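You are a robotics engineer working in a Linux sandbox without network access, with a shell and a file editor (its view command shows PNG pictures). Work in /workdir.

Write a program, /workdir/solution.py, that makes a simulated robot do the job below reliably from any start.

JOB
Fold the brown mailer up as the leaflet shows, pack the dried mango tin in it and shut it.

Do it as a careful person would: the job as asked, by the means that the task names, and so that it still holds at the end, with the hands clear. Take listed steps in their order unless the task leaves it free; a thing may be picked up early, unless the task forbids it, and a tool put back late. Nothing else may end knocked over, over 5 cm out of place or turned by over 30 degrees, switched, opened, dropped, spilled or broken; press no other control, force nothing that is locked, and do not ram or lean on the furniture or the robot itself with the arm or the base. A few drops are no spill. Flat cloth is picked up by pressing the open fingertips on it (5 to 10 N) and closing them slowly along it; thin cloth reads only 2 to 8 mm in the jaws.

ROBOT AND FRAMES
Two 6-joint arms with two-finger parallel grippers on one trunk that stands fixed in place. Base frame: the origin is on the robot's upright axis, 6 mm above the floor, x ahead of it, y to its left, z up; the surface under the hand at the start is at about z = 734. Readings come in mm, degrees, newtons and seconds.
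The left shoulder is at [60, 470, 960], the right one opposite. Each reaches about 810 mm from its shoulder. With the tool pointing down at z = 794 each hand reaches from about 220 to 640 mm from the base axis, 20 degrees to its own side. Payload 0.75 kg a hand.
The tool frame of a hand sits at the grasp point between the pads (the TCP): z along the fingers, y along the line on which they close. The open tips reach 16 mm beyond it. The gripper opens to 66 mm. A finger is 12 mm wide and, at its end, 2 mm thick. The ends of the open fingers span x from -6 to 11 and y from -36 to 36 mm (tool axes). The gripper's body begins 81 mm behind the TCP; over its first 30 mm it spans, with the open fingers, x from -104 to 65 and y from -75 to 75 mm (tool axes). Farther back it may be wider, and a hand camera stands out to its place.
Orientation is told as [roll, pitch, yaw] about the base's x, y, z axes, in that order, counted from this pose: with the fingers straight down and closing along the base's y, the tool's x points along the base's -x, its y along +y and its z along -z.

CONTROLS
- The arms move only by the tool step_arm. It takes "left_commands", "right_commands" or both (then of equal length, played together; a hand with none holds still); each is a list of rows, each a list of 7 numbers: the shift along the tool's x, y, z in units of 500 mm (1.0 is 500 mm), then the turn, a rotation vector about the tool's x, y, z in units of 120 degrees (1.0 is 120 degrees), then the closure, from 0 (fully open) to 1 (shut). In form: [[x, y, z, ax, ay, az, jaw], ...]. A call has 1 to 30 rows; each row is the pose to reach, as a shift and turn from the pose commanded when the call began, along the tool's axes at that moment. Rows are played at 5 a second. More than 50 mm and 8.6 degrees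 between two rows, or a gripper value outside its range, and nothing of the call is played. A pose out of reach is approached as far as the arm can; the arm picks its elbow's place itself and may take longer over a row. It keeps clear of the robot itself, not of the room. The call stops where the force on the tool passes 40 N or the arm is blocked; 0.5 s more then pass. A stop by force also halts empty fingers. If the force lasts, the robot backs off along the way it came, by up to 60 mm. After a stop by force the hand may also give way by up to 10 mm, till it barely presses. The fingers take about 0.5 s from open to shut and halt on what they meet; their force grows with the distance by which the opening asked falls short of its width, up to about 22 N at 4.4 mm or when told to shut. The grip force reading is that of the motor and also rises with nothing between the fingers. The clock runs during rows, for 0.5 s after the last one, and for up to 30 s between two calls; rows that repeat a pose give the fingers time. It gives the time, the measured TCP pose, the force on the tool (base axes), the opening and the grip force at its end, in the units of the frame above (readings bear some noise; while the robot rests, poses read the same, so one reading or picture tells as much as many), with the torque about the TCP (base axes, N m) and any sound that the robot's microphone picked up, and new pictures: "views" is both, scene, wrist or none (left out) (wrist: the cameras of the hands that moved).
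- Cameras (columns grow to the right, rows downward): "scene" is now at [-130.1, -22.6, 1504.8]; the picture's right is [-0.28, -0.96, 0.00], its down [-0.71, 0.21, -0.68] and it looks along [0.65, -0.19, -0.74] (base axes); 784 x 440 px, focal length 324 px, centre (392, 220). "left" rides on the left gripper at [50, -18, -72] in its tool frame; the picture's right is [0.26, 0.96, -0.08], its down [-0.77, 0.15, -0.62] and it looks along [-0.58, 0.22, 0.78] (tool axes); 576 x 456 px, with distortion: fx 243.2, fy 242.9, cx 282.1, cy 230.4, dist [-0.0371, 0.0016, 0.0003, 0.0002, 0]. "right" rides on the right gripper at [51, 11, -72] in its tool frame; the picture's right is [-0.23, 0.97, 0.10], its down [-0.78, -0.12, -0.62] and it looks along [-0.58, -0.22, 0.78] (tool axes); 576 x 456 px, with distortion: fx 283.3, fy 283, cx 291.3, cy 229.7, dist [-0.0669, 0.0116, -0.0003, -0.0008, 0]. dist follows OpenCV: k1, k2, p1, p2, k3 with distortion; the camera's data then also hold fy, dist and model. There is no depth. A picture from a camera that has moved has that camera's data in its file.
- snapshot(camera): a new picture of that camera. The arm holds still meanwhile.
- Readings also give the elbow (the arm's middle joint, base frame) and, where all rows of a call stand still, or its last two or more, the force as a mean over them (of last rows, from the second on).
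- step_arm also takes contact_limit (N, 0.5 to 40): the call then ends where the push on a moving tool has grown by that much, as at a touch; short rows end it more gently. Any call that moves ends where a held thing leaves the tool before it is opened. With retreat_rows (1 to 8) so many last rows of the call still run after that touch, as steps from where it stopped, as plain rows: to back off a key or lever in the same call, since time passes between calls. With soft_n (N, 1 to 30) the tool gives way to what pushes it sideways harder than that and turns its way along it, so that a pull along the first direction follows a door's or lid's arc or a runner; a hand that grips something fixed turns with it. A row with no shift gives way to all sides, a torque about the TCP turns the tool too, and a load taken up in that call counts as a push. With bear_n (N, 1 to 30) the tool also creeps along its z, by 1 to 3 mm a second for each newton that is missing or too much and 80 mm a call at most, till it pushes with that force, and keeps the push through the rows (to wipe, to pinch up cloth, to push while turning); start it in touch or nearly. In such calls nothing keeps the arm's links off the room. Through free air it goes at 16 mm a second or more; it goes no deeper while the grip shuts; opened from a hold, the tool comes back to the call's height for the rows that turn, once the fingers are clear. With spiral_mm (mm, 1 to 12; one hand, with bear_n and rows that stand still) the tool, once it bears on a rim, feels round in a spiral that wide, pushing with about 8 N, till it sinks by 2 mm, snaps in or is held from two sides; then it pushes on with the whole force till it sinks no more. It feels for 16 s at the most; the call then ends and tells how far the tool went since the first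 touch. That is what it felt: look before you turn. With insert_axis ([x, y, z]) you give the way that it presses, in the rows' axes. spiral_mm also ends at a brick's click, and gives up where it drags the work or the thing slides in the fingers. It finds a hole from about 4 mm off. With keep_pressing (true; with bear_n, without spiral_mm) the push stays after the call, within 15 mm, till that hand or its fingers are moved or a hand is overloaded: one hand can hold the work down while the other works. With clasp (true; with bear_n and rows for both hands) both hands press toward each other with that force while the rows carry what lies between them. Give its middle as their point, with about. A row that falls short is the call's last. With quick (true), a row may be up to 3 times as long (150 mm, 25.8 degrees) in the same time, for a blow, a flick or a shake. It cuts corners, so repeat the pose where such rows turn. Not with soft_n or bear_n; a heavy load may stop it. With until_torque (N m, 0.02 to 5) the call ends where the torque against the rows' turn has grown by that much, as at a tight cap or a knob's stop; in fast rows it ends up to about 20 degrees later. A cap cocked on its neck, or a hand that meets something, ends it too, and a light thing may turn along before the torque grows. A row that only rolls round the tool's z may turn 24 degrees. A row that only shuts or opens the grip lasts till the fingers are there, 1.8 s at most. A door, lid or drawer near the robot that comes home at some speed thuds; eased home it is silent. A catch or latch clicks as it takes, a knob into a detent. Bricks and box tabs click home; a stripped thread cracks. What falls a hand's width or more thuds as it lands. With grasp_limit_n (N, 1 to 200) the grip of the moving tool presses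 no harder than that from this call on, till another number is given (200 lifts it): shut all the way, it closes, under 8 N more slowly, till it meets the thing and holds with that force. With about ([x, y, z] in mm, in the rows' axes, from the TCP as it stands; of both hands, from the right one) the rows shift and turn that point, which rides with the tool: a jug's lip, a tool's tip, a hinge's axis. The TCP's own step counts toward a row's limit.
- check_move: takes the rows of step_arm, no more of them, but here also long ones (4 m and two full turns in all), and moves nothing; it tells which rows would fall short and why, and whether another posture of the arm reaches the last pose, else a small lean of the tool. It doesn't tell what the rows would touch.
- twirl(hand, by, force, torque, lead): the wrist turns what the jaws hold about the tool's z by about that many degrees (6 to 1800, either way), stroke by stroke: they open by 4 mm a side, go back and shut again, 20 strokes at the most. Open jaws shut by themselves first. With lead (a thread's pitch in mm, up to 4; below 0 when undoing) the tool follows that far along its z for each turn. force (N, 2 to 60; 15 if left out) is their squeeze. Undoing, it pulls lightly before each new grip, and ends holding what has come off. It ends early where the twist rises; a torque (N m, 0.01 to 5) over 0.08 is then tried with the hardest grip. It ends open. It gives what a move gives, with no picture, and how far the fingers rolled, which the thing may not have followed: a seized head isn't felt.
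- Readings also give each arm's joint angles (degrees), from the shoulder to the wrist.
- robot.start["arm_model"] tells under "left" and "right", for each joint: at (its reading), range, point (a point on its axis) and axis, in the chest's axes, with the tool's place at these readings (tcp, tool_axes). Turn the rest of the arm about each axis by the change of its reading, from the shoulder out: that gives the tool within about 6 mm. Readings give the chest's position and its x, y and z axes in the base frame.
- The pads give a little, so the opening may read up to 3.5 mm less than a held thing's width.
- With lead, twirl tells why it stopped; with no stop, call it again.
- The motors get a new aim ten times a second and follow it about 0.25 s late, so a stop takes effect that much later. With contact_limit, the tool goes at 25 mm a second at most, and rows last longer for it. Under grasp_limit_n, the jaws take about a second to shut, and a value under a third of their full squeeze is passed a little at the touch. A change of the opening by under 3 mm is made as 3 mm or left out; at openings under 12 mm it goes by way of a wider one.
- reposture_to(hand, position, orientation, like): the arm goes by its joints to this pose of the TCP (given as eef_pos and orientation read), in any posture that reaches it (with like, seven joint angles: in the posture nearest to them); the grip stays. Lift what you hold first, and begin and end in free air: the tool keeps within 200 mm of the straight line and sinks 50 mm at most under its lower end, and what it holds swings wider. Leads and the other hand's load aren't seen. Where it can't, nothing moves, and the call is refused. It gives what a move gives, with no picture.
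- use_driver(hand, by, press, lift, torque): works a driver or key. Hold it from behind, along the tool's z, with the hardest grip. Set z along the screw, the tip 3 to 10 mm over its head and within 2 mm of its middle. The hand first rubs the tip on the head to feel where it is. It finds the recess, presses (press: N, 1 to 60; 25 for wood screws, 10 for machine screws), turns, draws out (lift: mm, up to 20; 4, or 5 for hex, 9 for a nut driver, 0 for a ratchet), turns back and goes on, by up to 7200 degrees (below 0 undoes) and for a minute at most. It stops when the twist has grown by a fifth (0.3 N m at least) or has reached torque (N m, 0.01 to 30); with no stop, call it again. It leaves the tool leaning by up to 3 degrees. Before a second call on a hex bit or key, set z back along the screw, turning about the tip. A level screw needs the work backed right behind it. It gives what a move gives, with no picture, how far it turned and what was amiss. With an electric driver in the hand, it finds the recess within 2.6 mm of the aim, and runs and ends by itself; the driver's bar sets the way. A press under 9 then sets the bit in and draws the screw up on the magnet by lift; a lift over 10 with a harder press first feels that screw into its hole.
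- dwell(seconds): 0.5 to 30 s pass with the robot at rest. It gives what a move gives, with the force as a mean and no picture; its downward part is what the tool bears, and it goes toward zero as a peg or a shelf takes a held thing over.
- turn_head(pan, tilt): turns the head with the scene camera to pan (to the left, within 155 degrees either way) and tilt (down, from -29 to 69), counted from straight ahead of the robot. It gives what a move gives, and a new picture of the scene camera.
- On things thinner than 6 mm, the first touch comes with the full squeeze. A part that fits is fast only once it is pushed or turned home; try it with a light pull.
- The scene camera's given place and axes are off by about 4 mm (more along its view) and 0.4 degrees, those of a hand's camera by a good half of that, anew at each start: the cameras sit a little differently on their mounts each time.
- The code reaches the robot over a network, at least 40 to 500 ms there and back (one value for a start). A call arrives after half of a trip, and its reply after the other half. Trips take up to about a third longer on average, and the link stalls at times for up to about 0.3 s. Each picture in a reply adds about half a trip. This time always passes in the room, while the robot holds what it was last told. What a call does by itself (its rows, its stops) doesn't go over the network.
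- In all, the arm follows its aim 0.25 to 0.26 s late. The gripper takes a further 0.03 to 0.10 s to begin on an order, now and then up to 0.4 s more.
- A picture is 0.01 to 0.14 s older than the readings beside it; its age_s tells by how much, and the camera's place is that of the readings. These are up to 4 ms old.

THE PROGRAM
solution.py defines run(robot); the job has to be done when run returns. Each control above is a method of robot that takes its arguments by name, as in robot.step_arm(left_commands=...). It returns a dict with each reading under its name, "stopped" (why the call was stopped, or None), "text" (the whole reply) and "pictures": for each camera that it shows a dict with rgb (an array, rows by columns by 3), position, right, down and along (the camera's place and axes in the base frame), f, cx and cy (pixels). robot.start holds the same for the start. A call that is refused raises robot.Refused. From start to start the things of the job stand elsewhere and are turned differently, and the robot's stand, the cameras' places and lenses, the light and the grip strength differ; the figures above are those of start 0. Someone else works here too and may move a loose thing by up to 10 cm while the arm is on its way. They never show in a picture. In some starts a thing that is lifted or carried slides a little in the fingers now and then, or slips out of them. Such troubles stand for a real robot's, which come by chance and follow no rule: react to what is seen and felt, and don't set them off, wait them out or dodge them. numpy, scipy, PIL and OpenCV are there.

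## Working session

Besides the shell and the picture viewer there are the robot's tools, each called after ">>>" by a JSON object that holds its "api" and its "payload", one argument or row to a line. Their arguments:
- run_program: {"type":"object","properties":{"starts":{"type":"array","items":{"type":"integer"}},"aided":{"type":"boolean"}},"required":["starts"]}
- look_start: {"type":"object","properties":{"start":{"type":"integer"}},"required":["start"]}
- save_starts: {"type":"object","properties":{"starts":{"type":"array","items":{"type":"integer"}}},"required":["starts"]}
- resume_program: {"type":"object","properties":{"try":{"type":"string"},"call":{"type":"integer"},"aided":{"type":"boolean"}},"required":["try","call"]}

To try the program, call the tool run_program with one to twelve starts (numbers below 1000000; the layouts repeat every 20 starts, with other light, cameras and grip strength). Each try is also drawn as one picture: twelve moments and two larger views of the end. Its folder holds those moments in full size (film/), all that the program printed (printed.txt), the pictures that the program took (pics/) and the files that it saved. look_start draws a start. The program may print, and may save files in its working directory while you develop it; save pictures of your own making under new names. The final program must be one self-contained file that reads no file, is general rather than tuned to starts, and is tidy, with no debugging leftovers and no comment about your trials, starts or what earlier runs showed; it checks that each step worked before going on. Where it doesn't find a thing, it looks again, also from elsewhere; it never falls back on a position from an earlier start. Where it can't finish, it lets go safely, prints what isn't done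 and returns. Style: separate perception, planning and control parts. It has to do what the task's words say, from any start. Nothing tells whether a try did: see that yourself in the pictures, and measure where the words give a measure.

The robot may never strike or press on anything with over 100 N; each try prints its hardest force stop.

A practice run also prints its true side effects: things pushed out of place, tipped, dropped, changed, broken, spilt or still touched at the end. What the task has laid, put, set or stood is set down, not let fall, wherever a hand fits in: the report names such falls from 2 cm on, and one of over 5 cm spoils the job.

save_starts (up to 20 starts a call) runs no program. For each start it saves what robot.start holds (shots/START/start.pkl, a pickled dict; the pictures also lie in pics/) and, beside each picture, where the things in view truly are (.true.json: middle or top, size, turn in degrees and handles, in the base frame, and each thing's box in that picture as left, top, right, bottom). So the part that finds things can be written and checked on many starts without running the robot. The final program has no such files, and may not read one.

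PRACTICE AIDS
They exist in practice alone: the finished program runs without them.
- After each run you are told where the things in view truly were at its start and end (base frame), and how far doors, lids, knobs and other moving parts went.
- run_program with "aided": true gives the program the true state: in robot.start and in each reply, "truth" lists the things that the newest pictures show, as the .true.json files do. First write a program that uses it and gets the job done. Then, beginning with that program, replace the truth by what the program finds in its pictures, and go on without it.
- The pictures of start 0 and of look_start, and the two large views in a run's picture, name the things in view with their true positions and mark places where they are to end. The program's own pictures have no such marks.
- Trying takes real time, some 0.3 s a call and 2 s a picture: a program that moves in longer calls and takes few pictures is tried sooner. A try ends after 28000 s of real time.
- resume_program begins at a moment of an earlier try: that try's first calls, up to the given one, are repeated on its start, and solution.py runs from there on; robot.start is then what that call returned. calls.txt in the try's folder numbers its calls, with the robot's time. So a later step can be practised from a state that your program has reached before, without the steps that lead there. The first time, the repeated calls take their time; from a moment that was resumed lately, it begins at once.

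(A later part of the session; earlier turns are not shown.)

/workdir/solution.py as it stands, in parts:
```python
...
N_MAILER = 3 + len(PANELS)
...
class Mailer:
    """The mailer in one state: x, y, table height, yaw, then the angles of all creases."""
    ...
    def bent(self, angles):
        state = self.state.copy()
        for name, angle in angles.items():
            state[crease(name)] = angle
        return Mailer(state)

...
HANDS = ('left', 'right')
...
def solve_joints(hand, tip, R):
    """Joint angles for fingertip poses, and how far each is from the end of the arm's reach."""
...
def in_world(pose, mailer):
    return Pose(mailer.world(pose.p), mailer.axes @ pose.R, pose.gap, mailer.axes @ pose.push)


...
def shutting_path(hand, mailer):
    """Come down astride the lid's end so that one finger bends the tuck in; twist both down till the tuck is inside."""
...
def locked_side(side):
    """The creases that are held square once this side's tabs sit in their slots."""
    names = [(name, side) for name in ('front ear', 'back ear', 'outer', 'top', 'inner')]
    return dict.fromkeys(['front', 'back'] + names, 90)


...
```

>>> {"api": "run_program", "payload": {
  "starts": [1000,1001,1002,1003,1004,1005,1006,1007,1008,1009],
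  "aided": false
}}

```text
start 1000: the program ran to its end; ended at 910 s after 275 calls; force stops 0; side effects: none; picture: runs/125_start1000/film.png
truly, at the start (base frame, mm): brown mailer middle [365.0, 130.0, 740.0], turned 48.0 degrees; dried mango tin middle [428.0, -286.0, 755.0], turned -156.0 degrees; brown mailer inside top [363.0, 133.0, 741.0], turned 48.0 degrees; brown mailer right back ear middle [380.0, 268.0, 740.0], turned to 0.0 degrees (shut 90.0, open 0.0); brown mailer back wall middle [304.0, 185.0, 740.0], turned to -0.0 degrees (shut 90.0, open 0.0); brown mailer right outer wall middle [444.0, 217.0, 740.0], turned to -0.0 degrees (shut 90.0, open 0.0); brown mailer right lid wing middle [308.0, 314.0, 740.0], turned to 0.0 degrees (shut 90.0, open 0.0); brown mailer lid middle [243.0, 240.0, 740.0], turned to -0.0 degrees (shut 90.0, open 0.0); brown mailer right wall top middle [464.0, 240.0, 740.0], turned to 0.0 degrees (shut 90.0, open 0.0); brown mailer right inner wall middle [484.0, 261.0, 740.0], turned to 0.0 degrees (shut 90.0, open 0.0); brown mailer right front ear middle [501.0, 159.0, 740.0], turned to -0.0 degrees (shut 90.0, open 0.0); brown mailer front wall middle [427.0, 75.0, 740.0], turned to 0.0 degrees (shut 90.0, open 0.0); brown mailer left back ear middle [230.0, 101.0, 740.0], turned to 0.0 degrees (shut 90.0, open 0.0); brown mailer tuck flap middle [185.0, 292.0, 740.0], turned to -0.0 degrees (shut 90.0, open 0.0); brown mailer left lid wing middle [176.0, 167.0, 740.0], turned to 0.0 degrees (shut 90.0, open 0.0); brown mailer left outer wall middle [287.0, 42.0, 740.0], turned to -0.0 degrees (shut 90.0, open 0.0)
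truly, at the end (base frame, mm): brown mailer right wall top middle [412.0, -86.0, 793.0], turned to 92.8 degrees (shut 90.0, open 0.0); brown mailer left wall top middle [413.0, 89.0, 793.0], turned to 92.0 degrees (shut 90.0, open 0.0); brown mailer right outer wall middle [412.0, -89.0, 767.0], turned to 89.5 degrees (shut 90.0, open 0.0); brown mailer right inner wall middle [412.0, -82.0, 767.0], turned to 86.5 degrees (shut 90.0, open 0.0); brown mailer right lid wing middle [412.0, -78.0, 771.0], turned to 88.8 degrees (shut 90.0, open 0.0); brown mailer left outer wall middle [413.0, 93.0, 767.0], turned to 89.5 degrees (shut 90.0, open 0.0); brown mailer left inner wall middle [413.0, 85.0, 767.0], turned to 87.2 degrees (shut 90.0, open 0.0); brown mailer left lid wing middle [413.0, 81.0, 771.0], turned to 88.8 degrees (shut 90.0, open 0.0); brown mailer front wall middle [356.0, 2.0, 766.0], turned to 89.3 degrees (shut 90.0, open 0.0); brown mailer tuck flap middle [359.0, 2.0, 765.0], turned to 88.0 degrees (shut 90.0, open 0.0); brown mailer lid middle [413.0, 2.0, 791.0], turned to 91.5 degrees (shut 90.0, open 0.0)
truly, parts that move: brown mailer right back ear turns from 90 (shut) to 0 (open) degrees: 0 at the start, -25.5 to 167.3 on the way, 89.5 at the end; brown mailer back wall turns from 90 (shut) to 0 (open) degrees: -0 at the start, -0 to 147.8 on the way, 90.9 at the end; brown mailer right outer wall turns from 90 (shut) to 0 (open) degrees: -0 at the start, -0 to 90.5 on the way, 89.5 at the end; brown mailer right lid wing turns from 90 (shut) to 0 (open) degrees: 0 at the start, 0 to 165.4 on the way, 88.8 at the end; brown mailer lid turns from 90 (shut) to 0 (open) degrees: -0 at the start, -35.7 to 91.5 on the way, 91.5 at the end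; brown mailer right wall top turns from 90 (shut) to 0 (open) degrees: 0 at the start, 0 to 94.1 on the way, 92.8 at the end; brown mailer right inner wall turns from 90 (shut) to 0 (open) degrees: 0 at the start, 0 to 109.1 on the way, 86.5 at the end; brown mailer right front ear turns from 90 (shut) to 0 (open) degrees: -0 at the start, -33.6 to 172 on the way, 89.5 at the end
The mailer is folded, packed and shut.

start 1001: the program ran to its end; ended at 929 s after 280 calls; force stops 0; side effects: none; picture: runs/125_start1001/film.png
truly, at the start (base frame, mm): brown mailer middle [432.0, 305.0, 751.0], turned 150.0 degrees; dried mango tin middle [296.0, -53.0, 766.0], turned -97.0 degrees; brown mailer inside top [430.0, 302.0, 752.0], turned 150.0 degrees; brown mailer tuck flap middle [312.0, 95.0, 751.0], turned to -0.0 degrees (shut 90.0, open 0.0); brown mailer left lid wing middle [436.0, 113.0, 751.0], turned to 0.0 degrees (shut 90.0, open 0.0); brown mailer lid middle [350.0, 162.0, 751.0], turned to -0.0 degrees (shut 90.0, open 0.0); brown mailer right front ear middle [375.0, 432.0, 751.0], turned to -0.0 degrees (shut 90.0, open 0.0); brown mailer right outer wall middle [330.0, 364.0, 751.0], turned to -0.0 degrees (shut 90.0, open 0.0); brown mailer right wall top middle [304.0, 378.0, 751.0], turned to -0.0 degrees (shut 90.0, open 0.0); brown mailer right inner wall middle [278.0, 393.0, 751.0], turned to -0.0 degrees (shut 90.0, open 0.0); brown mailer front wall middle [473.0, 377.0, 751.0], turned to 0.0 degrees (shut 90.0, open 0.0); brown mailer left back ear middle [489.0, 179.0, 751.0], turned to 0.0 degrees (shut 90.0, open 0.0); brown mailer right lid wing middle [264.0, 210.0, 751.0], turned to 0.0 degrees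 (shut 90.0, open 0.0); brown mailer back wall middle [391.0, 233.0, 751.0], turned to -0.0 degrees (shut 90.0, open 0.0); brown mailer right back ear middle [294.0, 290.0, 751.0], turned to 0.0 degrees (shut 90.0, open 0.0); brown mailer left front ear middle [570.0, 321.0, 751.0], turned to -0.0 degrees (shut 90.0, open 0.0)
truly, at the end (base frame, mm): brown mailer middle [439.0, -2.0, 751.0], turned -92.0 degrees; dried mango tin middle [435.0, 1.0, 769.0], turned -94.0 degrees; brown mailer inside top [443.0, -2.0, 752.0], turned -92.0 degrees; brown mailer left wall top middle [442.0, 86.0, 804.0], turned to 91.2 degrees (shut 90.0, open 0.0); brown mailer right wall top middle [437.0, -89.0, 804.0], turned to 93.0 degrees (shut 90.0, open 0.0); brown mailer right front ear middle [405.0, -88.0, 776.0], turned to 89.5 degrees (shut 90.0, open 0.0); brown mailer right lid wing middle [485.0, -83.0, 862.0], turned to 88.6 degrees (shut 90.0, open 0.0); brown mailer left lid wing middle [489.0, 77.0, 862.0], turned to 89.1 degrees (shut 90.0, open 0.0); brown mailer left outer wall middle [442.0, 89.0, 778.0], turned to 89.5 degrees (shut 90.0, open 0.0); brown mailer right outer wall middle [436.0, -93.0, 778.0], turned to 89.5 degrees (shut 90.0, open 0.0); brown mailer left inner wall middle [441.0, 82.0, 778.0], turned to 88.1 degrees (shut 90.0, open 0.0); brown mailer right inner wall middle [437.0, -86.0, 777.0], turned to 86.2 degrees (shut 90.0, open 0.0); brown mailer right back ear middle [469.0, -90.0, 776.0], turned to 89.5 degrees (shut 90.0, open 0.0); brown mailer tuck flap middle [500.0, -4.0, 929.0], turned to 50.2 degrees (shut 90.0, open 0.0); brown mailer front wall middle [382.0, 0.0, 777.0], turned to 89.2 degrees (shut 90.0, open 0.0)
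truly, parts that move: brown mailer tuck flap turns from 90 (shut) to 0 (open) degrees: -0 at the start, -0 to 127.8 on the way, 50.2 at the end; brown mailer left lid wing turns from 90 (shut) to 0 (open) degrees: 0 at the start, -1.6 to 172 on the way, 89.1 at the end; brown mailer lid turns from 90 (shut) to 0 (open) degrees: -0 at the start, -27.8 to 30.6 on the way, -8.7 at the end; brown mailer right front ear turns from 90 (shut) to 0 (open) degrees: -0 at the start, -30.7 to 171 on the way, 89.5 at the end; brown mailer right outer wall turns from 90 (shut) to 0 (open) degrees: -0 at the start, -0 to 90.5 on the way, 89.5 at the end; brown mailer right wall top turns from 90 (shut) to 0 (open) degrees: -0 at the start, -0.1 to 94.4 on the way, 93 at the end; brown mailer right inner wall turns from 90 (shut) to 0 (open) degrees: -0 at the start, -0.1 to 108.8 on the way, 86.2 at the end; brown mailer front wall turns from 90 (shut) to 0 (open) degrees: 0 at the start, 0 to 150.1 on the way, 89.2 at the end
Trying to shut the lid: out of reach of the left arm.
Trying to shut the lid: out of reach of the left arm.
Trying to shut the lid: out of reach of the left arm.
Trying to shut the lid: out of reach of the left arm.
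Trying to shut the lid: out of reach of the left arm.
Trying to shut the lid: out of reach of the left arm.
Trying to shut the lid: out of reach of the left arm.
Trying to shut the lid: out of reach of the left arm.
Trying to shut the lid: out of reach of the left arm.
Trying to shut the lid: out of reach of the left arm.
Trying to shut the lid: out of reach of the left arm.
Trying to shut the lid: out of reach of the left arm.
Not done: shut the lid.

start 1002: the program ran to its end; ended at 878 s after 250 calls; force stops 0; side effects: none; picture: runs/125_start1002/film.png
truly, at the start (base frame, mm): brown mailer middle [327.0, 132.0, 733.0], turned -92.0 degrees; dried mango tin middle [304.0, -140.0, 749.0], turned 36.0 degrees; brown mailer inside top [331.0, 131.0, 735.0], turned -92.0 degrees; brown mailer right inner wall middle [320.0, -45.0, 733.0], turned to 0.0 degrees (shut 90.0, open 0.0); brown mailer right wall top middle [321.0, -16.0, 733.0], turned to 0.0 degrees (shut 90.0, open 0.0); brown mailer right outer wall middle [322.0, 14.0, 733.0], turned to -0.0 degrees (shut 90.0, open 0.0); brown mailer left outer wall middle [331.0, 249.0, 733.0], turned to -0.0 degrees (shut 90.0, open 0.0); brown mailer right back ear middle [404.0, 16.0, 733.0], turned to 0.0 degrees (shut 90.0, open 0.0); brown mailer left back ear middle [412.0, 241.0, 733.0], turned to 0.0 degrees (shut 90.0, open 0.0); brown mailer left wall top middle [332.0, 279.0, 733.0], turned to 0.0 degrees (shut 90.0, open 0.0); brown mailer right front ear middle [241.0, 22.0, 733.0], turned to -0.0 degrees (shut 90.0, open 0.0); brown mailer left inner wall middle [333.0, 308.0, 733.0], turned to 0.0 degrees (shut 90.0, open 0.0); brown mailer back wall middle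 [410.0, 129.0, 733.0], turned to -0.0 degrees (shut 90.0, open 0.0); brown mailer left front ear middle [249.0, 247.0, 733.0], turned to -0.0 degrees (shut 90.0, open 0.0); brown mailer front wall middle [244.0, 135.0, 733.0], turned to 0.0 degrees (shut 90.0, open 0.0); brown mailer left lid wing middle [496.0, 224.0, 733.0], turned to 0.0 degrees (shut 90.0, open 0.0)
truly, at the end (base frame, mm): brown mailer right wall top middle [443.0, -92.0, 786.0], turned to 92.7 degrees (shut 90.0, open 0.0); brown mailer left wall top middle [441.0, 83.0, 786.0], turned to 91.5 degrees (shut 90.0, open 0.0); brown mailer right outer wall middle [443.0, -95.0, 760.0], turned to 89.5 degrees (shut 90.0, open 0.0); brown mailer right inner wall middle [443.0, -88.0, 760.0], turned to 86.5 degrees (shut 90.0, open 0.0); brown mailer right lid wing middle [443.0, -84.0, 765.0], turned to 90.0 degrees (shut 90.0, open 0.0); brown mailer left outer wall middle [441.0, 87.0, 760.0], turned to 89.5 degrees (shut 90.0, open 0.0); brown mailer left inner wall middle [441.0, 80.0, 760.0], turned to 87.7 degrees (shut 90.0, open 0.0); brown mailer left lid wing middle [441.0, 75.0, 765.0], turned to 89.3 degrees (shut 90.0, open 0.0); brown mailer front wall middle [385.0, -5.0, 760.0], turned to 89.3 degrees (shut 90.0, open 0.0); brown mailer tuck flap middle [388.0, -5.0, 759.0], turned to 88.2 degrees (shut 90.0, open 0.0)
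truly, parts that move: brown mailer right inner wall turns from 90 (shut) to 0 (open) degrees: 0 at the start, 0 to 109 on the way, 86.5 at the end; brown mailer right wall top turns from 90 (shut) to 0 (open) degrees: 0 at the start, -0.1 to 94.1 on the way, 92.7 at the end; brown mailer right outer wall turns from 90 (shut) to 0 (open) degrees: -0 at the start, -0 to 90.5 on the way, 89.5 at the end; brown mailer left outer wall turns from 90 (shut) to 0 (open) degrees: -0 at the start, -0 to 90.5 on the way, 89.5 at the end; brown mailer right back ear turns from 90 (shut) to 0 (open) degrees: 0 at the start, -17.1 to 164.9 on the way, 89.5 at the end; brown mailer left back ear turns from 90 (shut) to 0 (open) degrees: 0 at the start, -17.1 to 169.9 on the way, 89.5 at the end; brown mailer left wall top turns from 90 (shut) to 0 (open) degrees: 0 at the start, 0 to 94 on the way, 91.5 at the end; brown mailer right front ear turns from 90 (shut) to 0 (open) degrees: -0 at the start, -24 to 169.6 on the way, 89.5 at the end
The mailer is folded, packed and shut.

start 1003: the program ran to its end; ended at 900 s after 258 calls; force stops 0; side effects: none; picture: runs/125_start1003/film.png
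truly, at the start (base frame, mm): brown mailer middle [368.0, 124.0, 736.0], turned 42.0 degrees; dried mango tin middle [508.0, -125.0, 752.0], turned -83.0 degrees; brown mailer inside top [365.0, 127.0, 738.0], turned 42.0 degrees; brown mailer right back ear middle [398.0, 260.0, 736.0], turned to 0.0 degrees (shut 90.0, open 0.0); brown mailer right wall top middle [478.0, 222.0, 736.0], turned to 0.0 degrees (shut 90.0, open 0.0); brown mailer right inner wall middle [500.0, 241.0, 736.0], turned to 0.0 degrees (shut 90.0, open 0.0); brown mailer right outer wall middle [456.0, 202.0, 736.0], turned to -0.0 degrees (shut 90.0, open 0.0); brown mailer right lid wing middle [332.0, 314.0, 736.0], turned to 0.0 degrees (shut 90.0, open 0.0); brown mailer back wall middle [313.0, 187.0, 736.0], turned to -0.0 degrees (shut 90.0, open 0.0); brown mailer right front ear middle [506.0, 137.0, 736.0], turned to -0.0 degrees (shut 90.0, open 0.0); brown mailer lid middle [259.0, 247.0, 736.0], turned to -0.0 degrees (shut 90.0, open 0.0); brown mailer front wall middle [423.0, 62.0, 736.0], turned to 0.0 degrees (shut 90.0, open 0.0); brown mailer tuck flap middle [207.0, 306.0, 736.0], turned to -0.0 degrees (shut 90.0, open 0.0); brown mailer left front ear middle [338.0, -11.0, 736.0], turned to -0.0 degrees (shut 90.0, open 0.0); brown mailer left inner wall middle [236.0, 7.0, 736.0], turned to 0.0 degrees (shut 90.0, open 0.0); brown mailer left wall top middle [258.0, 27.0, 736.0], turned to 0.0 degrees (shut 90.0, open 0.0)
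truly, at the end (base frame, mm): brown mailer left wall top middle [387.0, 91.0, 789.0], turned to 91.4 degrees (shut 90.0, open 0.0); brown mailer right wall top middle [405.0, -84.0, 789.0], turned to 92.8 degrees (shut 90.0, open 0.0); brown mailer left outer wall middle [386.0, 94.0, 763.0], turned to 89.5 degrees (shut 90.0, open 0.0); brown mailer left inner wall middle [387.0, 87.0, 763.0], turned to 87.8 degrees (shut 90.0, open 0.0); brown mailer left lid wing middle [387.0, 83.0, 768.0], turned to 88.8 degrees (shut 90.0, open 0.0); brown mailer right outer wall middle [405.0, -87.0, 763.0], turned to 89.5 degrees (shut 90.0, open 0.0); brown mailer right lid wing middle [404.0, -76.0, 768.0], turned to 88.8 degrees (shut 90.0, open 0.0); brown mailer right inner wall middle [404.0, -80.0, 763.0], turned to 86.5 degrees (shut 90.0, open 0.0); brown mailer front wall middle [339.0, -3.0, 763.0], turned to 89.0 degrees (shut 90.0, open 0.0); brown mailer lid middle [396.0, 3.0, 787.0], turned to 91.0 degrees (shut 90.0, open 0.0)
truly, parts that move: brown mailer right back ear turns from 90 (shut) to 0 (open) degrees: 0 at the start, -24 to 167.7 on the way, 89.5 at the end; brown mailer right wall top turns from 90 (shut) to 0 (open) degrees: 0 at the start, 0 to 94.1 on the way, 92.8 at the end; brown mailer right inner wall turns from 90 (shut) to 0 (open) degrees: 0 at the start, 0 to 109.2 on the way, 86.5 at the end; brown mailer right outer wall turns from 90 (shut) to 0 (open) degrees: -0 at the start, -0 to 90.5 on the way, 89.5 at the end; brown mailer right lid wing turns from 90 (shut) to 0 (open) degrees: 0 at the start, 0 to 163.2 on the way, 88.8 at the end; brown mailer back wall turns from 90 (shut) to 0 (open) degrees: -0 at the start, -0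 to 147.1 on the way, 91.4 at the end; brown mailer right front ear turns from 90 (shut) to 0 (open) degrees: -0 at the start, -34 to 171 on the way, 89.5 at the end; brown mailer lid turns from 90 (shut) to 0 (open) degrees: -0 at the start, -34.6 to 91 on the way, 91 at the end
The mailer is folded, packed and shut.

start 1004: the program ran to its end; ended at 798 s after 262 calls; force stops 0; side effects: none; picture: runs/125_start1004/film.png
truly, at the start (base frame, mm): brown mailer middle [394.0, -13.0, 746.0], turned -46.0 degrees; dried mango tin middle [306.0, -250.0, 762.0], turned 32.0 degrees; brown mailer inside top [396.0, -11.0, 748.0], turned -46.0 degrees; brown mailer left outer wall middle [311.0, 71.0, 746.0], turned to -0.0 degrees (shut 90.0, open 0.0); brown mailer left wall top middle [291.0, 92.0, 746.0], turned to 0.0 degrees (shut 90.0, open 0.0); brown mailer left back ear middle [374.0, 124.0, 746.0], turned to 0.0 degrees (shut 90.0, open 0.0); brown mailer left inner wall middle [270.0, 113.0, 746.0], turned to 0.0 degrees (shut 90.0, open 0.0); brown mailer left front ear middle [257.0, 10.0, 746.0], turned to -0.0 degrees (shut 90.0, open 0.0); brown mailer back wall middle [453.0, 45.0, 746.0], turned to -0.0 degrees (shut 90.0, open 0.0); brown mailer left lid wing middle [443.0, 173.0, 746.0], turned to 0.0 degrees (shut 90.0, open 0.0); brown mailer front wall middle [334.0, -71.0, 746.0], turned to 0.0 degrees (shut 90.0, open 0.0); brown mailer lid middle [511.0, 102.0, 746.0], turned to -0.0 degrees (shut 90.0, open 0.0); brown mailer right back ear middle [530.0, -36.0, 746.0], turned to 0.0 degrees (shut 90.0, open 0.0); brown mailer right outer wall middle [476.0, -97.0, 746.0], turned to -0.0 degrees (shut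 90.0, open 0.0); brown mailer tuck flap middle [567.0, 156.0, 746.0], turned to -0.0 degrees (shut 90.0, open 0.0); brown mailer right lid wing middle [581.0, 32.0, 746.0], turned to 0.0 degrees (shut 90.0, open 0.0)
truly, at the end (base frame, mm): brown mailer left wall top middle [397.0, 94.0, 799.0], turned to 91.2 degrees (shut 90.0, open 0.0); brown mailer right wall top middle [393.0, -82.0, 799.0], turned to 92.7 degrees (shut 90.0, open 0.0); brown mailer left outer wall middle [397.0, 97.0, 773.0], turned to 89.5 degrees (shut 90.0, open 0.0); brown mailer left inner wall middle [397.0, 90.0, 773.0], turned to 88.0 degrees (shut 90.0, open 0.0); brown mailer left lid wing middle [397.0, 86.0, 778.0], turned to 88.8 degrees (shut 90.0, open 0.0); brown mailer right outer wall middle [393.0, -85.0, 773.0], turned to 89.5 degrees (shut 90.0, open 0.0); brown mailer right inner wall middle [393.0, -78.0, 773.0], turned to 86.6 degrees (shut 90.0, open 0.0); brown mailer right lid wing middle [393.0, -74.0, 778.0], turned to 88.8 degrees (shut 90.0, open 0.0); brown mailer front wall middle [338.0, 7.0, 772.0], turned to 89.1 degrees (shut 90.0, open 0.0); brown mailer tuck flap middle [341.0, 7.0, 771.0], turned to 88.4 degrees (shut 90.0, open 0.0); brown mailer lid middle [396.0, 6.0, 797.0], turned to 91.1 degrees (shut 90.0, open 0.0)
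truly, parts that move: brown mailer left outer wall turns from 90 (shut) to 0 (open) degrees: -0 at the start, -0 to 90.5 on the way, 89.5 at the end; brown mailer left wall top turns from 90 (shut) to 0 (open) degrees: 0 at the start, 0 to 94.1 on the way, 91.2 at the end; brown mailer left back ear turns from 90 (shut) to 0 (open) degrees: 0 at the start, -23.5 to 167.8 on the way, 89.5 at the end; brown mailer left inner wall turns from 90 (shut) to 0 (open) degrees: 0 at the start, 0 to 107.7 on the way, 88 at the end; brown mailer left front ear turns from 90 (shut) to 0 (open) degrees: -0 at the start, -29.4 to 172 on the way, 89.5 at the end; brown mailer back wall turns from 90 (shut) to 0 (open) degrees: -0 at the start, -0 to 146.9 on the way, 91.3 at the end; brown mailer left lid wing turns from 90 (shut) to 0 (open) degrees: 0 at the start, -1.5 to 163.1 on the way, 88.8 at the end; brown mailer front wall turns from 90 (shut) to 0 (open) degrees: 0 at the start, 0 to 149.4 on the way, 89.1 at the end
The mailer is folded, packed and shut.

start 1005: the program ran to its end; ended at 955 s after 257 calls; force stops 0; side effects: none; picture: runs/125_start1005/film.png
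truly, at the start (base frame, mm): brown mailer middle [418.0, 52.0, 732.0], turned -65.0 degrees; dried mango tin middle [303.0, -177.0, 748.0], turned -92.0 degrees; brown mailer inside top [422.0, 54.0, 734.0], turned -65.0 degrees; brown mailer right front ear middle [392.0, -84.0, 732.0], turned to -0.0 degrees (shut 90.0, open 0.0); brown mailer left front ear middle [296.0, 118.0, 732.0], turned to -0.0 degrees (shut 90.0, open 0.0); brown mailer left outer wall middle [368.0, 158.0, 732.0], turned to -0.0 degrees (shut 90.0, open 0.0); brown mailer left wall top middle [355.0, 185.0, 732.0], turned to -0.0 degrees (shut 90.0, open 0.0); brown mailer left inner wall middle [342.0, 212.0, 732.0], turned to -0.0 degrees (shut 90.0, open 0.0); brown mailer right inner wall middle [494.0, -108.0, 732.0], turned to 0.0 degrees (shut 90.0, open 0.0); brown mailer right wall top middle [481.0, -81.0, 732.0], turned to 0.0 degrees (shut 90.0, open 0.0); brown mailer left back ear middle [444.0, 188.0, 732.0], turned to 0.0 degrees (shut 90.0, open 0.0); brown mailer right outer wall middle [468.0, -54.0, 732.0], turned to -0.0 degrees (shut 90.0, open 0.0); brown mailer front wall middle [343.0, 17.0, 732.0], turned to 0.0 degrees (shut 90.0, open 0.0); brown mailer back wall middle [493.0, 88.0, 732.0], turned to -0.0 degrees (shut 90.0, open 0.0); brown mailer left lid wing middle [525.0, 212.0, 732.0], turned to 0.0 degrees (shut 90.0, open 0.0); leaflet middle [667.0, -323.0, 863.0], turned -133.0 degrees
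truly, at the end (base frame, mm): brown mailer left wall top middle [406.0, 110.0, 785.0], turned to 91.5 degrees (shut 90.0, open 0.0); brown mailer left outer wall middle [406.0, 113.0, 759.0], turned to 89.5 degrees (shut 90.0, open 0.0); brown mailer left lid wing middle [405.0, 102.0, 764.0], turned to 88.8 degrees (shut 90.0, open 0.0); brown mailer left inner wall middle [405.0, 106.0, 759.0], turned to 87.7 degrees (shut 90.0, open 0.0); brown mailer right wall top middle [380.0, -63.0, 785.0], turned to 92.9 degrees (shut 90.0, open 0.0); brown mailer right outer wall middle [380.0, -67.0, 759.0], turned to 89.5 degrees (shut 90.0, open 0.0); brown mailer right inner wall middle [381.0, -60.0, 759.0], turned to 86.3 degrees (shut 90.0, open 0.0); brown mailer right lid wing middle [382.0, -56.0, 764.0], turned to 88.8 degrees (shut 90.0, open 0.0); brown mailer front wall middle [337.0, 32.0, 759.0], turned to 89.3 degrees (shut 90.0, open 0.0); brown mailer tuck flap middle [340.0, 31.0, 758.0], turned to 88.0 degrees (shut 90.0, open 0.0); brown mailer lid middle [394.0, 23.0, 783.0], turned to 91.5 degrees (shut 90.0, open 0.0); leaflet middle [667.0, -323.0, 863.0], turned -133.0 degrees
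truly, parts that move: brown mailer right front ear turns from 90 (shut) to 0 (open) degrees: -0 at the start, -29.7 to 171.2 on the way, 89.5 at the end; brown mailer left front ear turns from 90 (shut) to 0 (open) degrees: -0 at the start, -29.7 to 169.8 on the way, 89.5 at the end; brown mailer left outer wall turns from 90 (shut) to 0 (open) degrees: -0 at the start, -0 to 90.5 on the way, 89.5 at the end; brown mailer left wall top turns from 90 (shut) to 0 (open) degrees: -0 at the start, -0 to 94.2 on the way, 91.5 at the end; brown mailer left inner wall turns from 90 (shut) to 0 (open) degrees: -0 at the start, -0 to 106.9 on the way, 87.7 at the end; brown mailer right inner wall turns from 90 (shut) to 0 (open) degrees: 0 at the start, 0 to 100.4 on the way, 86.3 at the end; brown mailer right wall top turns from 90 (shut) to 0 (open) degrees: 0 at the start, 0 to 94.1 on the way, 92.9 at the end; brown mailer left back ear turns from 90 (shut) to 0 (open) degrees: 0 at the start, -24.1 to 169.5 on the way, 89.5 at the end
The mailer is folded, packed and shut.

start 1006: the program ran to its end; ended at 940 s after 283 calls; force stops 0; side effects: none; picture: runs/125_start1006/film.png
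truly, at the start (base frame, mm): brown mailer middle [338.0, 115.0, 744.0], turned -112.0 degrees; dried mango tin middle [489.0, -259.0, 760.0], turned 120.0 degrees; brown mailer inside top [341.0, 113.0, 746.0], turned -112.0 degrees; brown mailer front wall middle [261.0, 145.0, 744.0], turned to 0.0 degrees (shut 90.0, open 0.0); brown mailer left outer wall middle [381.0, 224.0, 744.0], turned to -0.0 degrees (shut 90.0, open 0.0); brown mailer left front ear middle [303.0, 249.0, 744.0], turned to -0.0 degrees (shut 90.0, open 0.0); brown mailer back wall middle [415.0, 84.0, 744.0], turned to -0.0 degrees (shut 90.0, open 0.0); brown mailer right inner wall middle [273.0, -50.0, 744.0], turned to 0.0 degrees (shut 90.0, open 0.0); brown mailer left wall top middle [392.0, 252.0, 744.0], turned to 0.0 degrees (shut 90.0, open 0.0); brown mailer right wall top middle [284.0, -22.0, 744.0], turned to 0.0 degrees (shut 90.0, open 0.0); brown mailer left back ear middle [455.0, 189.0, 744.0], turned to 0.0 degrees (shut 90.0, open 0.0); brown mailer right back ear middle [372.0, -20.0, 744.0], turned to 0.0 degrees (shut 90.0, open 0.0); brown mailer right outer wall middle [294.0, 6.0, 744.0], turned to -0.0 degrees (shut 90.0, open 0.0); brown mailer right front ear middle [220.0, 40.0, 744.0], turned to -0.0 degrees (shut 90.0, open 0.0); brown mailer left inner wall middle [402.0, 279.0, 744.0], turned to 0.0 degrees (shut 90.0, open 0.0); brown mailer right lid wing middle [455.0, -38.0, 744.0], turned to 0.0 degrees (shut 90.0, open 0.0)
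truly, at the end (base frame, mm): brown mailer left wall top middle [401.0, 88.0, 797.0], turned to 91.6 degrees (shut 90.0, open 0.0); brown mailer right wall top middle [410.0, -87.0, 797.0], turned to 92.6 degrees (shut 90.0, open 0.0); brown mailer left outer wall middle [401.0, 92.0, 771.0], turned to 89.5 degrees (shut 90.0, open 0.0); brown mailer left inner wall middle [401.0, 85.0, 771.0], turned to 87.6 degrees (shut 90.0, open 0.0); brown mailer left lid wing middle [402.0, 81.0, 776.0], turned to 88.8 degrees (shut 90.0, open 0.0); brown mailer right outer wall middle [411.0, -90.0, 771.0], turned to 89.5 degrees (shut 90.0, open 0.0); brown mailer right inner wall middle [410.0, -83.0, 771.0], turned to 86.6 degrees (shut 90.0, open 0.0); brown mailer right lid wing middle [410.0, -79.0, 776.0], turned to 88.8 degrees (shut 90.0, open 0.0); brown mailer lid middle [406.0, 1.0, 795.0], turned to 91.2 degrees (shut 90.0, open 0.0); brown mailer front wall middle [349.0, -2.0, 771.0], turned to 89.2 degrees (shut 90.0, open 0.0); brown mailer tuck flap middle [352.0, -2.0, 770.0], turned to 88.3 degrees (shut 90.0, open 0.0)
truly, parts that move: brown mailer front wall turns from 90 (shut) to 0 (open) degrees: 0 at the start, 0 to 148.2 on the way, 89.2 at the end; brown mailer left outer wall turns from 90 (shut) to 0 (open) degrees: -0 at the start, -0 to 90.5 on the way, 89.5 at the end; brown mailer left front ear turns from 90 (shut) to 0 (open) degrees: -0 at the start, -26.3 to 171.8 on the way, 89.5 at the end; brown mailer back wall turns from 90 (shut) to 0 (open) degrees: -0 at the start, -0 to 143.1 on the way, 91.2 at the end; brown mailer right inner wall turns from 90 (shut) to 0 (open) degrees: 0 at the start, 0 to 108.8 on the way, 86.6 at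 the end; brown mailer left wall top turns from 90 (shut) to 0 (open) degrees: 0 at the start, 0 to 94.2 on the way, 91.6 at the end; brown mailer right wall top turns from 90 (shut) to 0 (open) degrees: 0 at the start, -0.1 to 94.1 on the way, 92.6 at the end; brown mailer left back ear turns from 90 (shut) to 0 (open) degrees: 0 at the start, -13.9 to 167.1 on the way, 89.5 at the end
The mailer is folded, packed and shut.

start 1007: the program ran to its end; ended at 1002 s after 294 calls; force stops 0; side effects: none; picture: runs/125_start1007/film.png
truly, at the start (base frame, mm): brown mailer middle [455.0, -21.0, 737.0], turned -146.0 degrees; dried mango tin middle [403.0, -338.0, 753.0], turned -154.0 degrees; brown mailer inside top [457.0, -25.0, 739.0], turned -146.0 degrees; brown mailer right lid wing middle [467.0, -214.0, 737.0], turned to 0.0 degrees (shut 90.0, open 0.0); brown mailer right back ear middle [408.0, -152.0, 737.0], turned to 0.0 degrees (shut 90.0, open 0.0); brown mailer right inner wall middle [309.0, -121.0, 737.0], turned to 0.0 degrees (shut 90.0, open 0.0); brown mailer right wall top middle [333.0, -104.0, 737.0], turned to 0.0 degrees (shut 90.0, open 0.0); brown mailer right outer wall middle [358.0, -87.0, 737.0], turned to -0.0 degrees (shut 90.0, open 0.0); brown mailer lid middle [548.0, -157.0, 737.0], turned to -0.0 degrees (shut 90.0, open 0.0); brown mailer front wall middle [408.0, 47.0, 737.0], turned to 0.0 degrees (shut 90.0, open 0.0); brown mailer back wall middle [502.0, -90.0, 737.0], turned to -0.0 degrees (shut 90.0, open 0.0); brown mailer right front ear middle [316.0, -17.0, 737.0], turned to -0.0 degrees (shut 90.0, open 0.0); brown mailer tuck flap middle [591.0, -221.0, 737.0], turned to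 -0.0 degrees (shut 90.0, open 0.0); brown mailer left front ear middle [501.0, 110.0, 737.0], turned to -0.0 degrees (shut 90.0, open 0.0); brown mailer left outer wall middle [552.0, 45.0, 737.0], turned to -0.0 degrees (shut 90.0, open 0.0); brown mailer left lid wing middle [630.0, -102.0, 737.0], turned to 0.0 degrees (shut 90.0, open 0.0)
truly, at the end (base frame, mm): brown mailer right wall top middle [445.0, -95.0, 790.0], turned to 92.7 degrees (shut 90.0, open 0.0); brown mailer right outer wall middle [444.0, -99.0, 764.0], turned to 89.5 degrees (shut 90.0, open 0.0); brown mailer right inner wall middle [445.0, -91.0, 764.0], turned to 86.5 degrees (shut 90.0, open 0.0); brown mailer right lid wing middle [445.0, -87.0, 769.0], turned to 88.8 degrees (shut 90.0, open 0.0); brown mailer left wall top middle [459.0, 80.0, 790.0], turned to 91.5 degrees (shut 90.0, open 0.0); brown mailer left outer wall middle [459.0, 83.0, 764.0], turned to 89.5 degrees (shut 90.0, open 0.0); brown mailer left inner wall middle [459.0, 76.0, 764.0], turned to 87.8 degrees (shut 90.0, open 0.0); brown mailer left lid wing middle [458.0, 72.0, 769.0], turned to 88.8 degrees (shut 90.0, open 0.0); brown mailer front wall middle [395.0, -3.0, 763.0], turned to 89.1 degrees (shut 90.0, open 0.0); brown mailer tuck flap middle [398.0, -3.0, 763.0], turned to 88.5 degrees (shut 90.0, open 0.0); brown mailer lid middle [452.0, -8.0, 788.0], turned to 91.0 degrees (shut 90.0, open 0.0)
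truly, parts that move: brown mailer right lid wing turns from 90 (shut) to 0 (open) degrees: 0 at the start, 0 to 166.7 on the way, 88.8 at the end; brown mailer right back ear turns from 90 (shut) to 0 (open) degrees: 0 at the start, -22.3 to 167.9 on the way, 89.5 at the end; brown mailer right inner wall turns from 90 (shut) to 0 (open) degrees: 0 at the start, -0.1 to 108.3 on the way, 86.5 at the end; brown mailer right wall top turns from 90 (shut) to 0 (open) degrees: 0 at the start, -0.1 to 94.1 on the way, 92.7 at the end; brown mailer right outer wall turns from 90 (shut) to 0 (open) degrees: -0 at the start, -0 to 90.5 on the way, 89.5 at the end; brown mailer lid turns from 90 (shut) to 0 (open) degrees: -0 at the start, -34.1 to 91 on the way, 91 at the end; brown mailer front wall turns from 90 (shut) to 0 (open) degrees: 0 at the start, 0 to 151.4 on the way, 89.1 at the end; brown mailer back wall turns from 90 (shut) to 0 (open) degrees: -0 at the start, -0 to 146.5 on the way, 91.4 at the end
The mailer is folded, packed and shut.

start 1008: the program ran to its end; ended at 925 s after 311 calls; force stops 0; side effects: none; picture: runs/125_start1008/film.png
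truly, at the start (base frame, mm): brown mailer middle [464.0, 144.0, 739.0], turned -26.0 degrees; dried mango tin middle [390.0, -71.0, 755.0], turned 117.0 degrees; brown mailer inside top [465.0, 147.0, 741.0], turned -26.0 degrees; brown mailer left lid wing middle [446.0, 336.0, 739.0], turned to 0.0 degrees (shut 90.0, open 0.0); brown mailer left back ear middle [398.0, 266.0, 739.0], turned to 0.0 degrees (shut 90.0, open 0.0); brown mailer lid middle [534.0, 292.0, 739.0], turned to -0.0 degrees (shut 90.0, open 0.0); brown mailer back wall middle [499.0, 219.0, 739.0], turned to -0.0 degrees (shut 90.0, open 0.0); brown mailer tuck flap middle [568.0, 362.0, 739.0], turned to -0.0 degrees (shut 90.0, open 0.0); brown mailer left outer wall middle [358.0, 194.0, 739.0], turned to -0.0 degrees (shut 90.0, open 0.0); brown mailer left wall top middle [331.0, 207.0, 739.0], turned to -0.0 degrees (shut 90.0, open 0.0); brown mailer left inner wall middle [304.0, 220.0, 739.0], turned to -0.0 degrees (shut 90.0, open 0.0); brown mailer front wall middle [428.0, 69.0, 739.0], turned to 0.0 degrees (shut 90.0, open 0.0); brown mailer right lid wing middle [624.0, 251.0, 739.0], turned to 0.0 degrees (shut 90.0, open 0.0); brown mailer left front ear middle [327.0, 118.0, 739.0], turned to -0.0 degrees (shut 90.0, open 0.0); brown mailer right front ear middle [530.0, 22.0, 739.0], turned to -0.0 degrees (shut 90.0, open 0.0); brown mailer right back ear middle [600.0, 169.0, 739.0], turned to 0.0 degrees (shut 90.0, open 0.0)
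truly, at the end (base frame, mm): brown mailer left wall top middle [405.0, 94.0, 792.0], turned to 91.8 degrees (shut 90.0, open 0.0); brown mailer right wall top middle [401.0, -81.0, 792.0], turned to 92.8 degrees (shut 90.0, open 0.0); brown mailer left outer wall middle [405.0, 97.0, 766.0], turned to 89.5 degrees (shut 90.0, open 0.0); brown mailer left inner wall middle [405.0, 90.0, 766.0], turned to 87.4 degrees (shut 90.0, open 0.0); brown mailer left lid wing middle [405.0, 86.0, 771.0], turned to 88.8 degrees (shut 90.0, open 0.0); brown mailer right outer wall middle [401.0, -85.0, 766.0], turned to 89.5 degrees (shut 90.0, open 0.0); brown mailer right inner wall middle [401.0, -77.0, 766.0], turned to 86.5 degrees (shut 90.0, open 0.0); brown mailer right lid wing middle [402.0, -73.0, 771.0], turned to 88.8 degrees (shut 90.0, open 0.0); brown mailer front wall middle [346.0, 8.0, 765.0], turned to 89.3 degrees (shut 90.0, open 0.0); brown mailer tuck flap middle [349.0, 7.0, 764.0], turned to 88.0 degrees (shut 90.0, open 0.0); brown mailer lid middle [404.0, 6.0, 790.0], turned to 91.5 degrees (shut 90.0, open 0.0)
truly, parts that move: brown mailer left lid wing turns from 90 (shut) to 0 (open) degrees: 0 at the start, -1.5 to 172 on the way, 88.8 at the end; brown mailer left back ear turns from 90 (shut) to 0 (open) degrees: 0 at the start, -17.5 to 172 on the way, 89.5 at the end; brown mailer lid turns from 90 (shut) to 0 (open) degrees: -0 at the start, -30.1 to 91.5 on the way, 91.5 at the end; brown mailer back wall turns from 90 (shut) to 0 (open) degrees: -0 at the start, -0 to 144.6 on the way, 90.9 at the end; brown mailer tuck flap turns from 90 (shut) to 0 (open) degrees: -0 at the start, -0 to 127 on the way, 88 at the end; brown mailer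 left outer wall turns from 90 (shut) to 0 (open) degrees: -0 at the start, -0 to 90.5 on the way, 89.5 at the end; brown mailer left wall top turns from 90 (shut) to 0 (open) degrees: -0 at the start, -0 to 94.4 on the way, 91.8 at the end; brown mailer left inner wall turns from 90 (shut) to 0 (open) degrees: -0 at the start, -0 to 108.6 on the way, 87.4 at the end
The mailer is folded, packed and shut.

start 1009: the program ran to its end; ended at 808 s after 263 calls; force stops 0; side effects: none; picture: runs/125_start1009/film.png
truly, at the start (base frame, mm): brown mailer middle [458.0, 161.0, 743.0], turned -170.0 degrees; dried mango tin middle [356.0, -139.0, 759.0], turned 133.0 degrees; brown mailer inside top [459.0, 157.0, 745.0], turned -170.0 degrees; brown mailer right lid wing middle [391.0, -19.0, 743.0], turned to 0.0 degrees (shut 90.0, open 0.0); brown mailer right back ear middle [363.0, 61.0, 743.0], turned to 0.0 degrees (shut 90.0, open 0.0); brown mailer lid middle [488.0, -1.0, 743.0], turned to -0.0 degrees (shut 90.0, open 0.0); brown mailer tuck flap middle [502.0, -77.0, 743.0], turned to -0.0 degrees (shut 90.0, open 0.0); brown mailer front wall middle [443.0, 243.0, 743.0], turned to 0.0 degrees (shut 90.0, open 0.0); brown mailer back wall middle [473.0, 79.0, 743.0], turned to -0.0 degrees (shut 90.0, open 0.0); brown mailer left front ear middle [554.0, 262.0, 743.0], turned to -0.0 degrees (shut 90.0, open 0.0); brown mailer right wall top middle [313.0, 135.0, 743.0], turned to 0.0 degrees (shut 90.0, open 0.0); brown mailer right inner wall middle [284.0, 130.0, 743.0], turned to 0.0 degrees (shut 90.0, open 0.0); brown mailer right outer wall middle [343.0, 140.0, 743.0], turned to -0.0 degrees (shut 90.0, open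 0.0); brown mailer right front ear middle [333.0, 221.0, 743.0], turned to -0.0 degrees (shut 90.0, open 0.0); brown mailer left outer wall middle [574.0, 182.0, 743.0], turned to -0.0 degrees (shut 90.0, open 0.0); brown mailer left lid wing middle [585.0, 16.0, 743.0], turned to 0.0 degrees (shut 90.0, open 0.0)
truly, at the end (base frame, mm): brown mailer left wall top middle [413.0, 91.0, 796.0], turned to 91.4 degrees (shut 90.0, open 0.0); brown mailer right wall top middle [414.0, -85.0, 796.0], turned to 92.7 degrees (shut 90.0, open 0.0); brown mailer left outer wall middle [413.0, 94.0, 770.0], turned to 89.5 degrees (shut 90.0, open 0.0); brown mailer left inner wall middle [413.0, 87.0, 770.0], turned to 87.8 degrees (shut 90.0, open 0.0); brown mailer left lid wing middle [414.0, 83.0, 775.0], turned to 88.8 degrees (shut 90.0, open 0.0); brown mailer right outer wall middle [414.0, -88.0, 770.0], turned to 89.5 degrees (shut 90.0, open 0.0); brown mailer right inner wall middle [414.0, -81.0, 770.0], turned to 86.5 degrees (shut 90.0, open 0.0); brown mailer right lid wing middle [414.0, -77.0, 775.0], turned to 88.8 degrees (shut 90.0, open 0.0); brown mailer front wall middle [357.0, 3.0, 769.0], turned to 89.3 degrees (shut 90.0, open 0.0); brown mailer tuck flap middle [360.0, 3.0, 768.0], turned to 88.0 degrees (shut 90.0, open 0.0); brown mailer lid middle [414.0, 3.0, 794.0], turned to 91.5 degrees (shut 90.0, open 0.0)
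truly, parts that move: brown mailer right lid wing turns from 90 (shut) to 0 (open) degrees: 0 at the start, 0 to 171.2 on the way, 88.8 at the end; brown mailer right back ear turns from 90 (shut) to 0 (open) degrees: 0 at the start, -17.8 to 165.7 on the way, 89.5 at the end; brown mailer lid turns from 90 (shut) to 0 (open) degrees: -0 at the start, -29.8 to 91.5 on the way, 91.5 at the end; brown mailer tuck flap turns from 90 (shut) to 0 (open) degrees: -0 at the start, -0 to 130.5 on the way, 88 at the end; brown mailer front wall turns from 90 (shut) to 0 (open) degrees: 0 at the start, 0 to 149.8 on the way, 89.3 at the end; brown mailer back wall turns from 90 (shut) to 0 (open) degrees: -0 at the start, -0 to 144.8 on the way, 90.9 at the end; brown mailer left front ear turns from 90 (shut) to 0 (open) degrees: -0 at the start, -30.1 to 172 on the way, 89.5 at the end; brown mailer right wall top turns from 90 (shut) to 0 (open) degrees: 0 at the start, 0 to 94.1 on the way, 92.7 at the end
The mailer is folded, packed and shut.
```

View /workdir/runs/125_start1001/film.png

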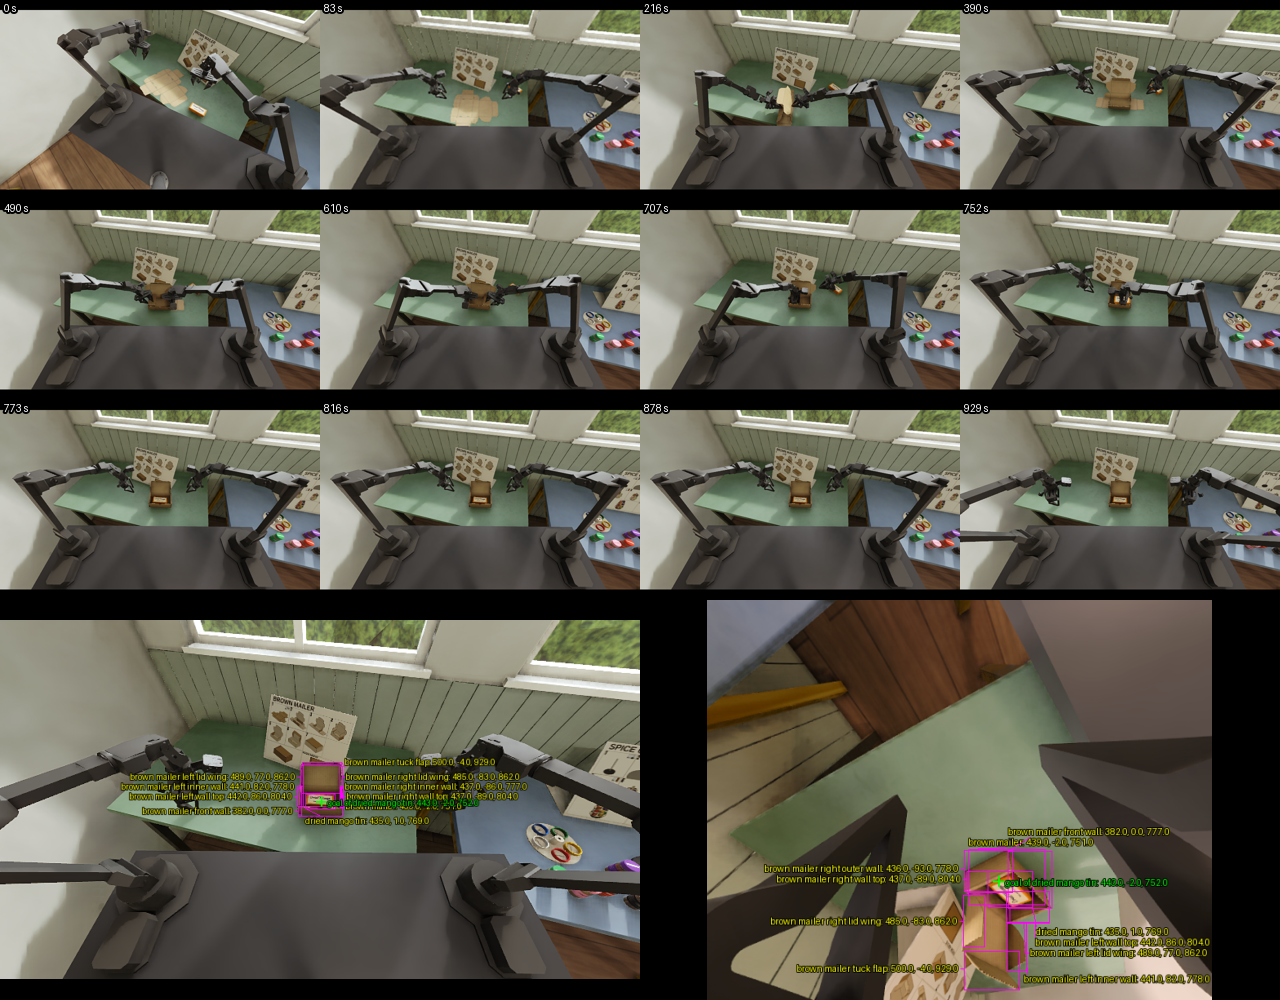

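```bash
cd /workdir && tail -n 45 runs/125_start1001/calls.txt | cut -c1-150; ls runs/125_start1001/pics | tail -5; cat > /tmp/t.py <<'E'
exec(open('/workdir/solution.py').read())
np.set_printoptions(suppress=True,precision=1,linewidth=200)
for z in (730,740,750):
  for x in (400,439,452):
    for lid,tuck in ((-8.7,50),(-20,50),(0,45),(-12,50)):
        m=Mailer(np.r_[x,-2,z,-92,np.zeros(N_MAILER-4)]).bent({**locked_side(1),**locked_side(-1),'lid':lid,'tuck':tuck,('wing',1):89,('wing',-1):89})
        out=[]
        for h in HANDS:
            P=[in_world(p,m) for p in shutting_path(h,m)]
            out.append(np.array([solve_joints(h,p.p,p.R)[1] for p in P[:5]]).round())
        print(z,x,lid,tuck,*out)
E
python3 /tmp/t.py
```

```text
236 736.3 s step_arm
237 737.1 s step_arm
238 739.7 s step_arm
239 740.9 s step_arm
240 742.9 s step_arm
241 744.9 s step_arm
242 750.9 s step_arm
243 751.7 s step_arm
244 755.9 s step_arm
245 757.8 s step_arm
246 763.0 s step_arm
247 765.9 s step_arm
248 766.8 s step_arm
249 768.0 s step_arm
250 769.5 s step_arm
251 770.4 s step_arm
252 772.0 s step_arm
253 772.8 s step_arm
254 783.9 s step_arm
255 784.7 s step_arm
256 796.0 s step_arm
257 796.8 s step_arm
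258 810.1 s step_arm
259 810.9 s step_arm
260 811.7 s step_arm
261 815.3 s step_arm
262 816.1 s step_arm
263 827.8 s step_arm
264 828.6 s step_arm
265 840.1 s step_arm
266 840.9 s step_arm
267 853.0 s step_arm
268 853.8 s step_arm
269 865.4 s step_arm
270 866.2 s step_arm
271 877.4 s step_arm
272 878.2 s step_arm
273 889.8 s step_arm
274 890.6 s step_arm
275 902.0 s step_arm
276 902.8 s step_arm
277 914.2 s step_arm
278 915.0 s step_arm
279 927.9 s step_arm
280 928.8 s step_arm
301_left.png
301_right.json
301_right.png
301_scene.json
301_scene.png
730 400 -8.7 50 [32. 39. 51. 57. 82.] [43. 51. 62. 67. 91.]
730 400 -20 50 [20. 26. 51. 57. 82.] [33. 40. 62. 67. 91.]
730 400 0 45 [41. 48. 60. 66. 82.] [51. 58. 70. 75. 91.]
730 400 -12 50 [28. 35. 51. 57. 82.] [40. 47. 62. 67. 91.]
730 439 -8.7 50 [ 3.  9. 22. 29. 56.] [14. 21. 33. 39. 64.]
730 439 -20 50 [-10.  -4.  22.  29.  56.] [ 3.  9. 33. 39. 64.]
730 439 0 45 [13. 21. 33. 38. 56.] [23. 31. 42. 47. 64.]
730 439 -12 50 [-1.  6. 22. 29. 56.] [11. 18. 33. 39. 64.]
730 452 -8.7 50 [-7. -1. 12. 19. 46.] [ 5. 11. 23. 29. 54.]
730 452 -20 50 [-20. -14.  12.  19.  46.] [-7. -1. 23. 29. 54.]
730 452 0 45 [ 4. 11. 23. 28. 46.] [14. 21. 33. 38. 54.]
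730 452 -12 50 [-11.  -5.  12.  19.  46.] [ 1.  8. 23. 29. 54.]
740 400 -8.7 50 [29. 36. 48. 55. 80.] [40. 48. 60. 65. 88.]
740 400 -20 50 [17. 24. 48. 55. 80.] [30. 37. 60. 65. 88.]
740 400 0 45 [38. 46. 58. 63. 80.] [47. 56. 67. 73. 88.]
740 400 -12 50 [25. 32. 48. 55. 80.] [37. 45. 60. 65. 88.]
740 439 -8.7 50 [-0.  7. 19. 26. 53.] [11. 19. 31. 37. 61.]
740 439 -20 50 [-13.  -6.  19.  26.  53.] [-0.  7. 31. 37. 61.]
740 439 0 45 [10. 18. 30. 35. 53.] [20. 28. 40. 45. 61.]
740 439 -12 50 [-4.  3. 19. 26. 53.] [ 8. 15. 31. 37. 61.]
740 452 -8.7 50 [-10.  -3.   9.  17.  44.] [ 2.  9. 21. 27. 52.]
740 452 -20 50 [-23. -16.   9.  17.  44.] [-10.  -3.  21.  27.  52.]
740 452 0 45 [ 1.  8. 21. 26. 44.] [11. 18. 30. 35. 52.]
740 452 -12 50 [-14.  -7.   9.  17.  44.] [-2.  5. 21. 27. 52.]
750 400 -8.7 50 [25. 33. 45. 52. 78.] [37. 45. 57. 62. 86.]
750 400 -20 50 [14. 21. 45. 52. 78.] [27. 34. 57. 62. 86.]
750 400 0 45 [34. 43. 55. 61. 78.] [44. 52. 64. 70. 86.]
750 400 -12 50 [22. 30. 45. 52. 78.] [34. 42. 57. 62. 86.]
750 439 -8.7 50 [-3.  4. 17. 24. 51.] [ 8. 16. 28. 34. 59.]
750 439 -20 50 [-16.  -9.  17.  24.  51.] [-3.  4. 28. 34. 59.]
750 439 0 45 [ 7. 15. 27. 33. 51.] [17. 25. 37. 42. 59.]
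750 439 -12 50 [-7.  0. 17. 24. 51.] [ 5. 12. 28. 34. 59.]
750 452 -8.7 50 [-13.  -6.   7.  14.  42.] [-2.  6. 18. 24. 50.]
750 452 -20 50 [-26. -19.   7.  14.  42.] [-13.  -6.  18.  24.  50.]
750 452 0 45 [-2.  5. 18. 23. 42.] [ 7. 15. 27. 33. 50.]
750 452 -12 50 [-17. -10.   7.  14.  42.] [-5.  2. 18. 24. 50.]
```

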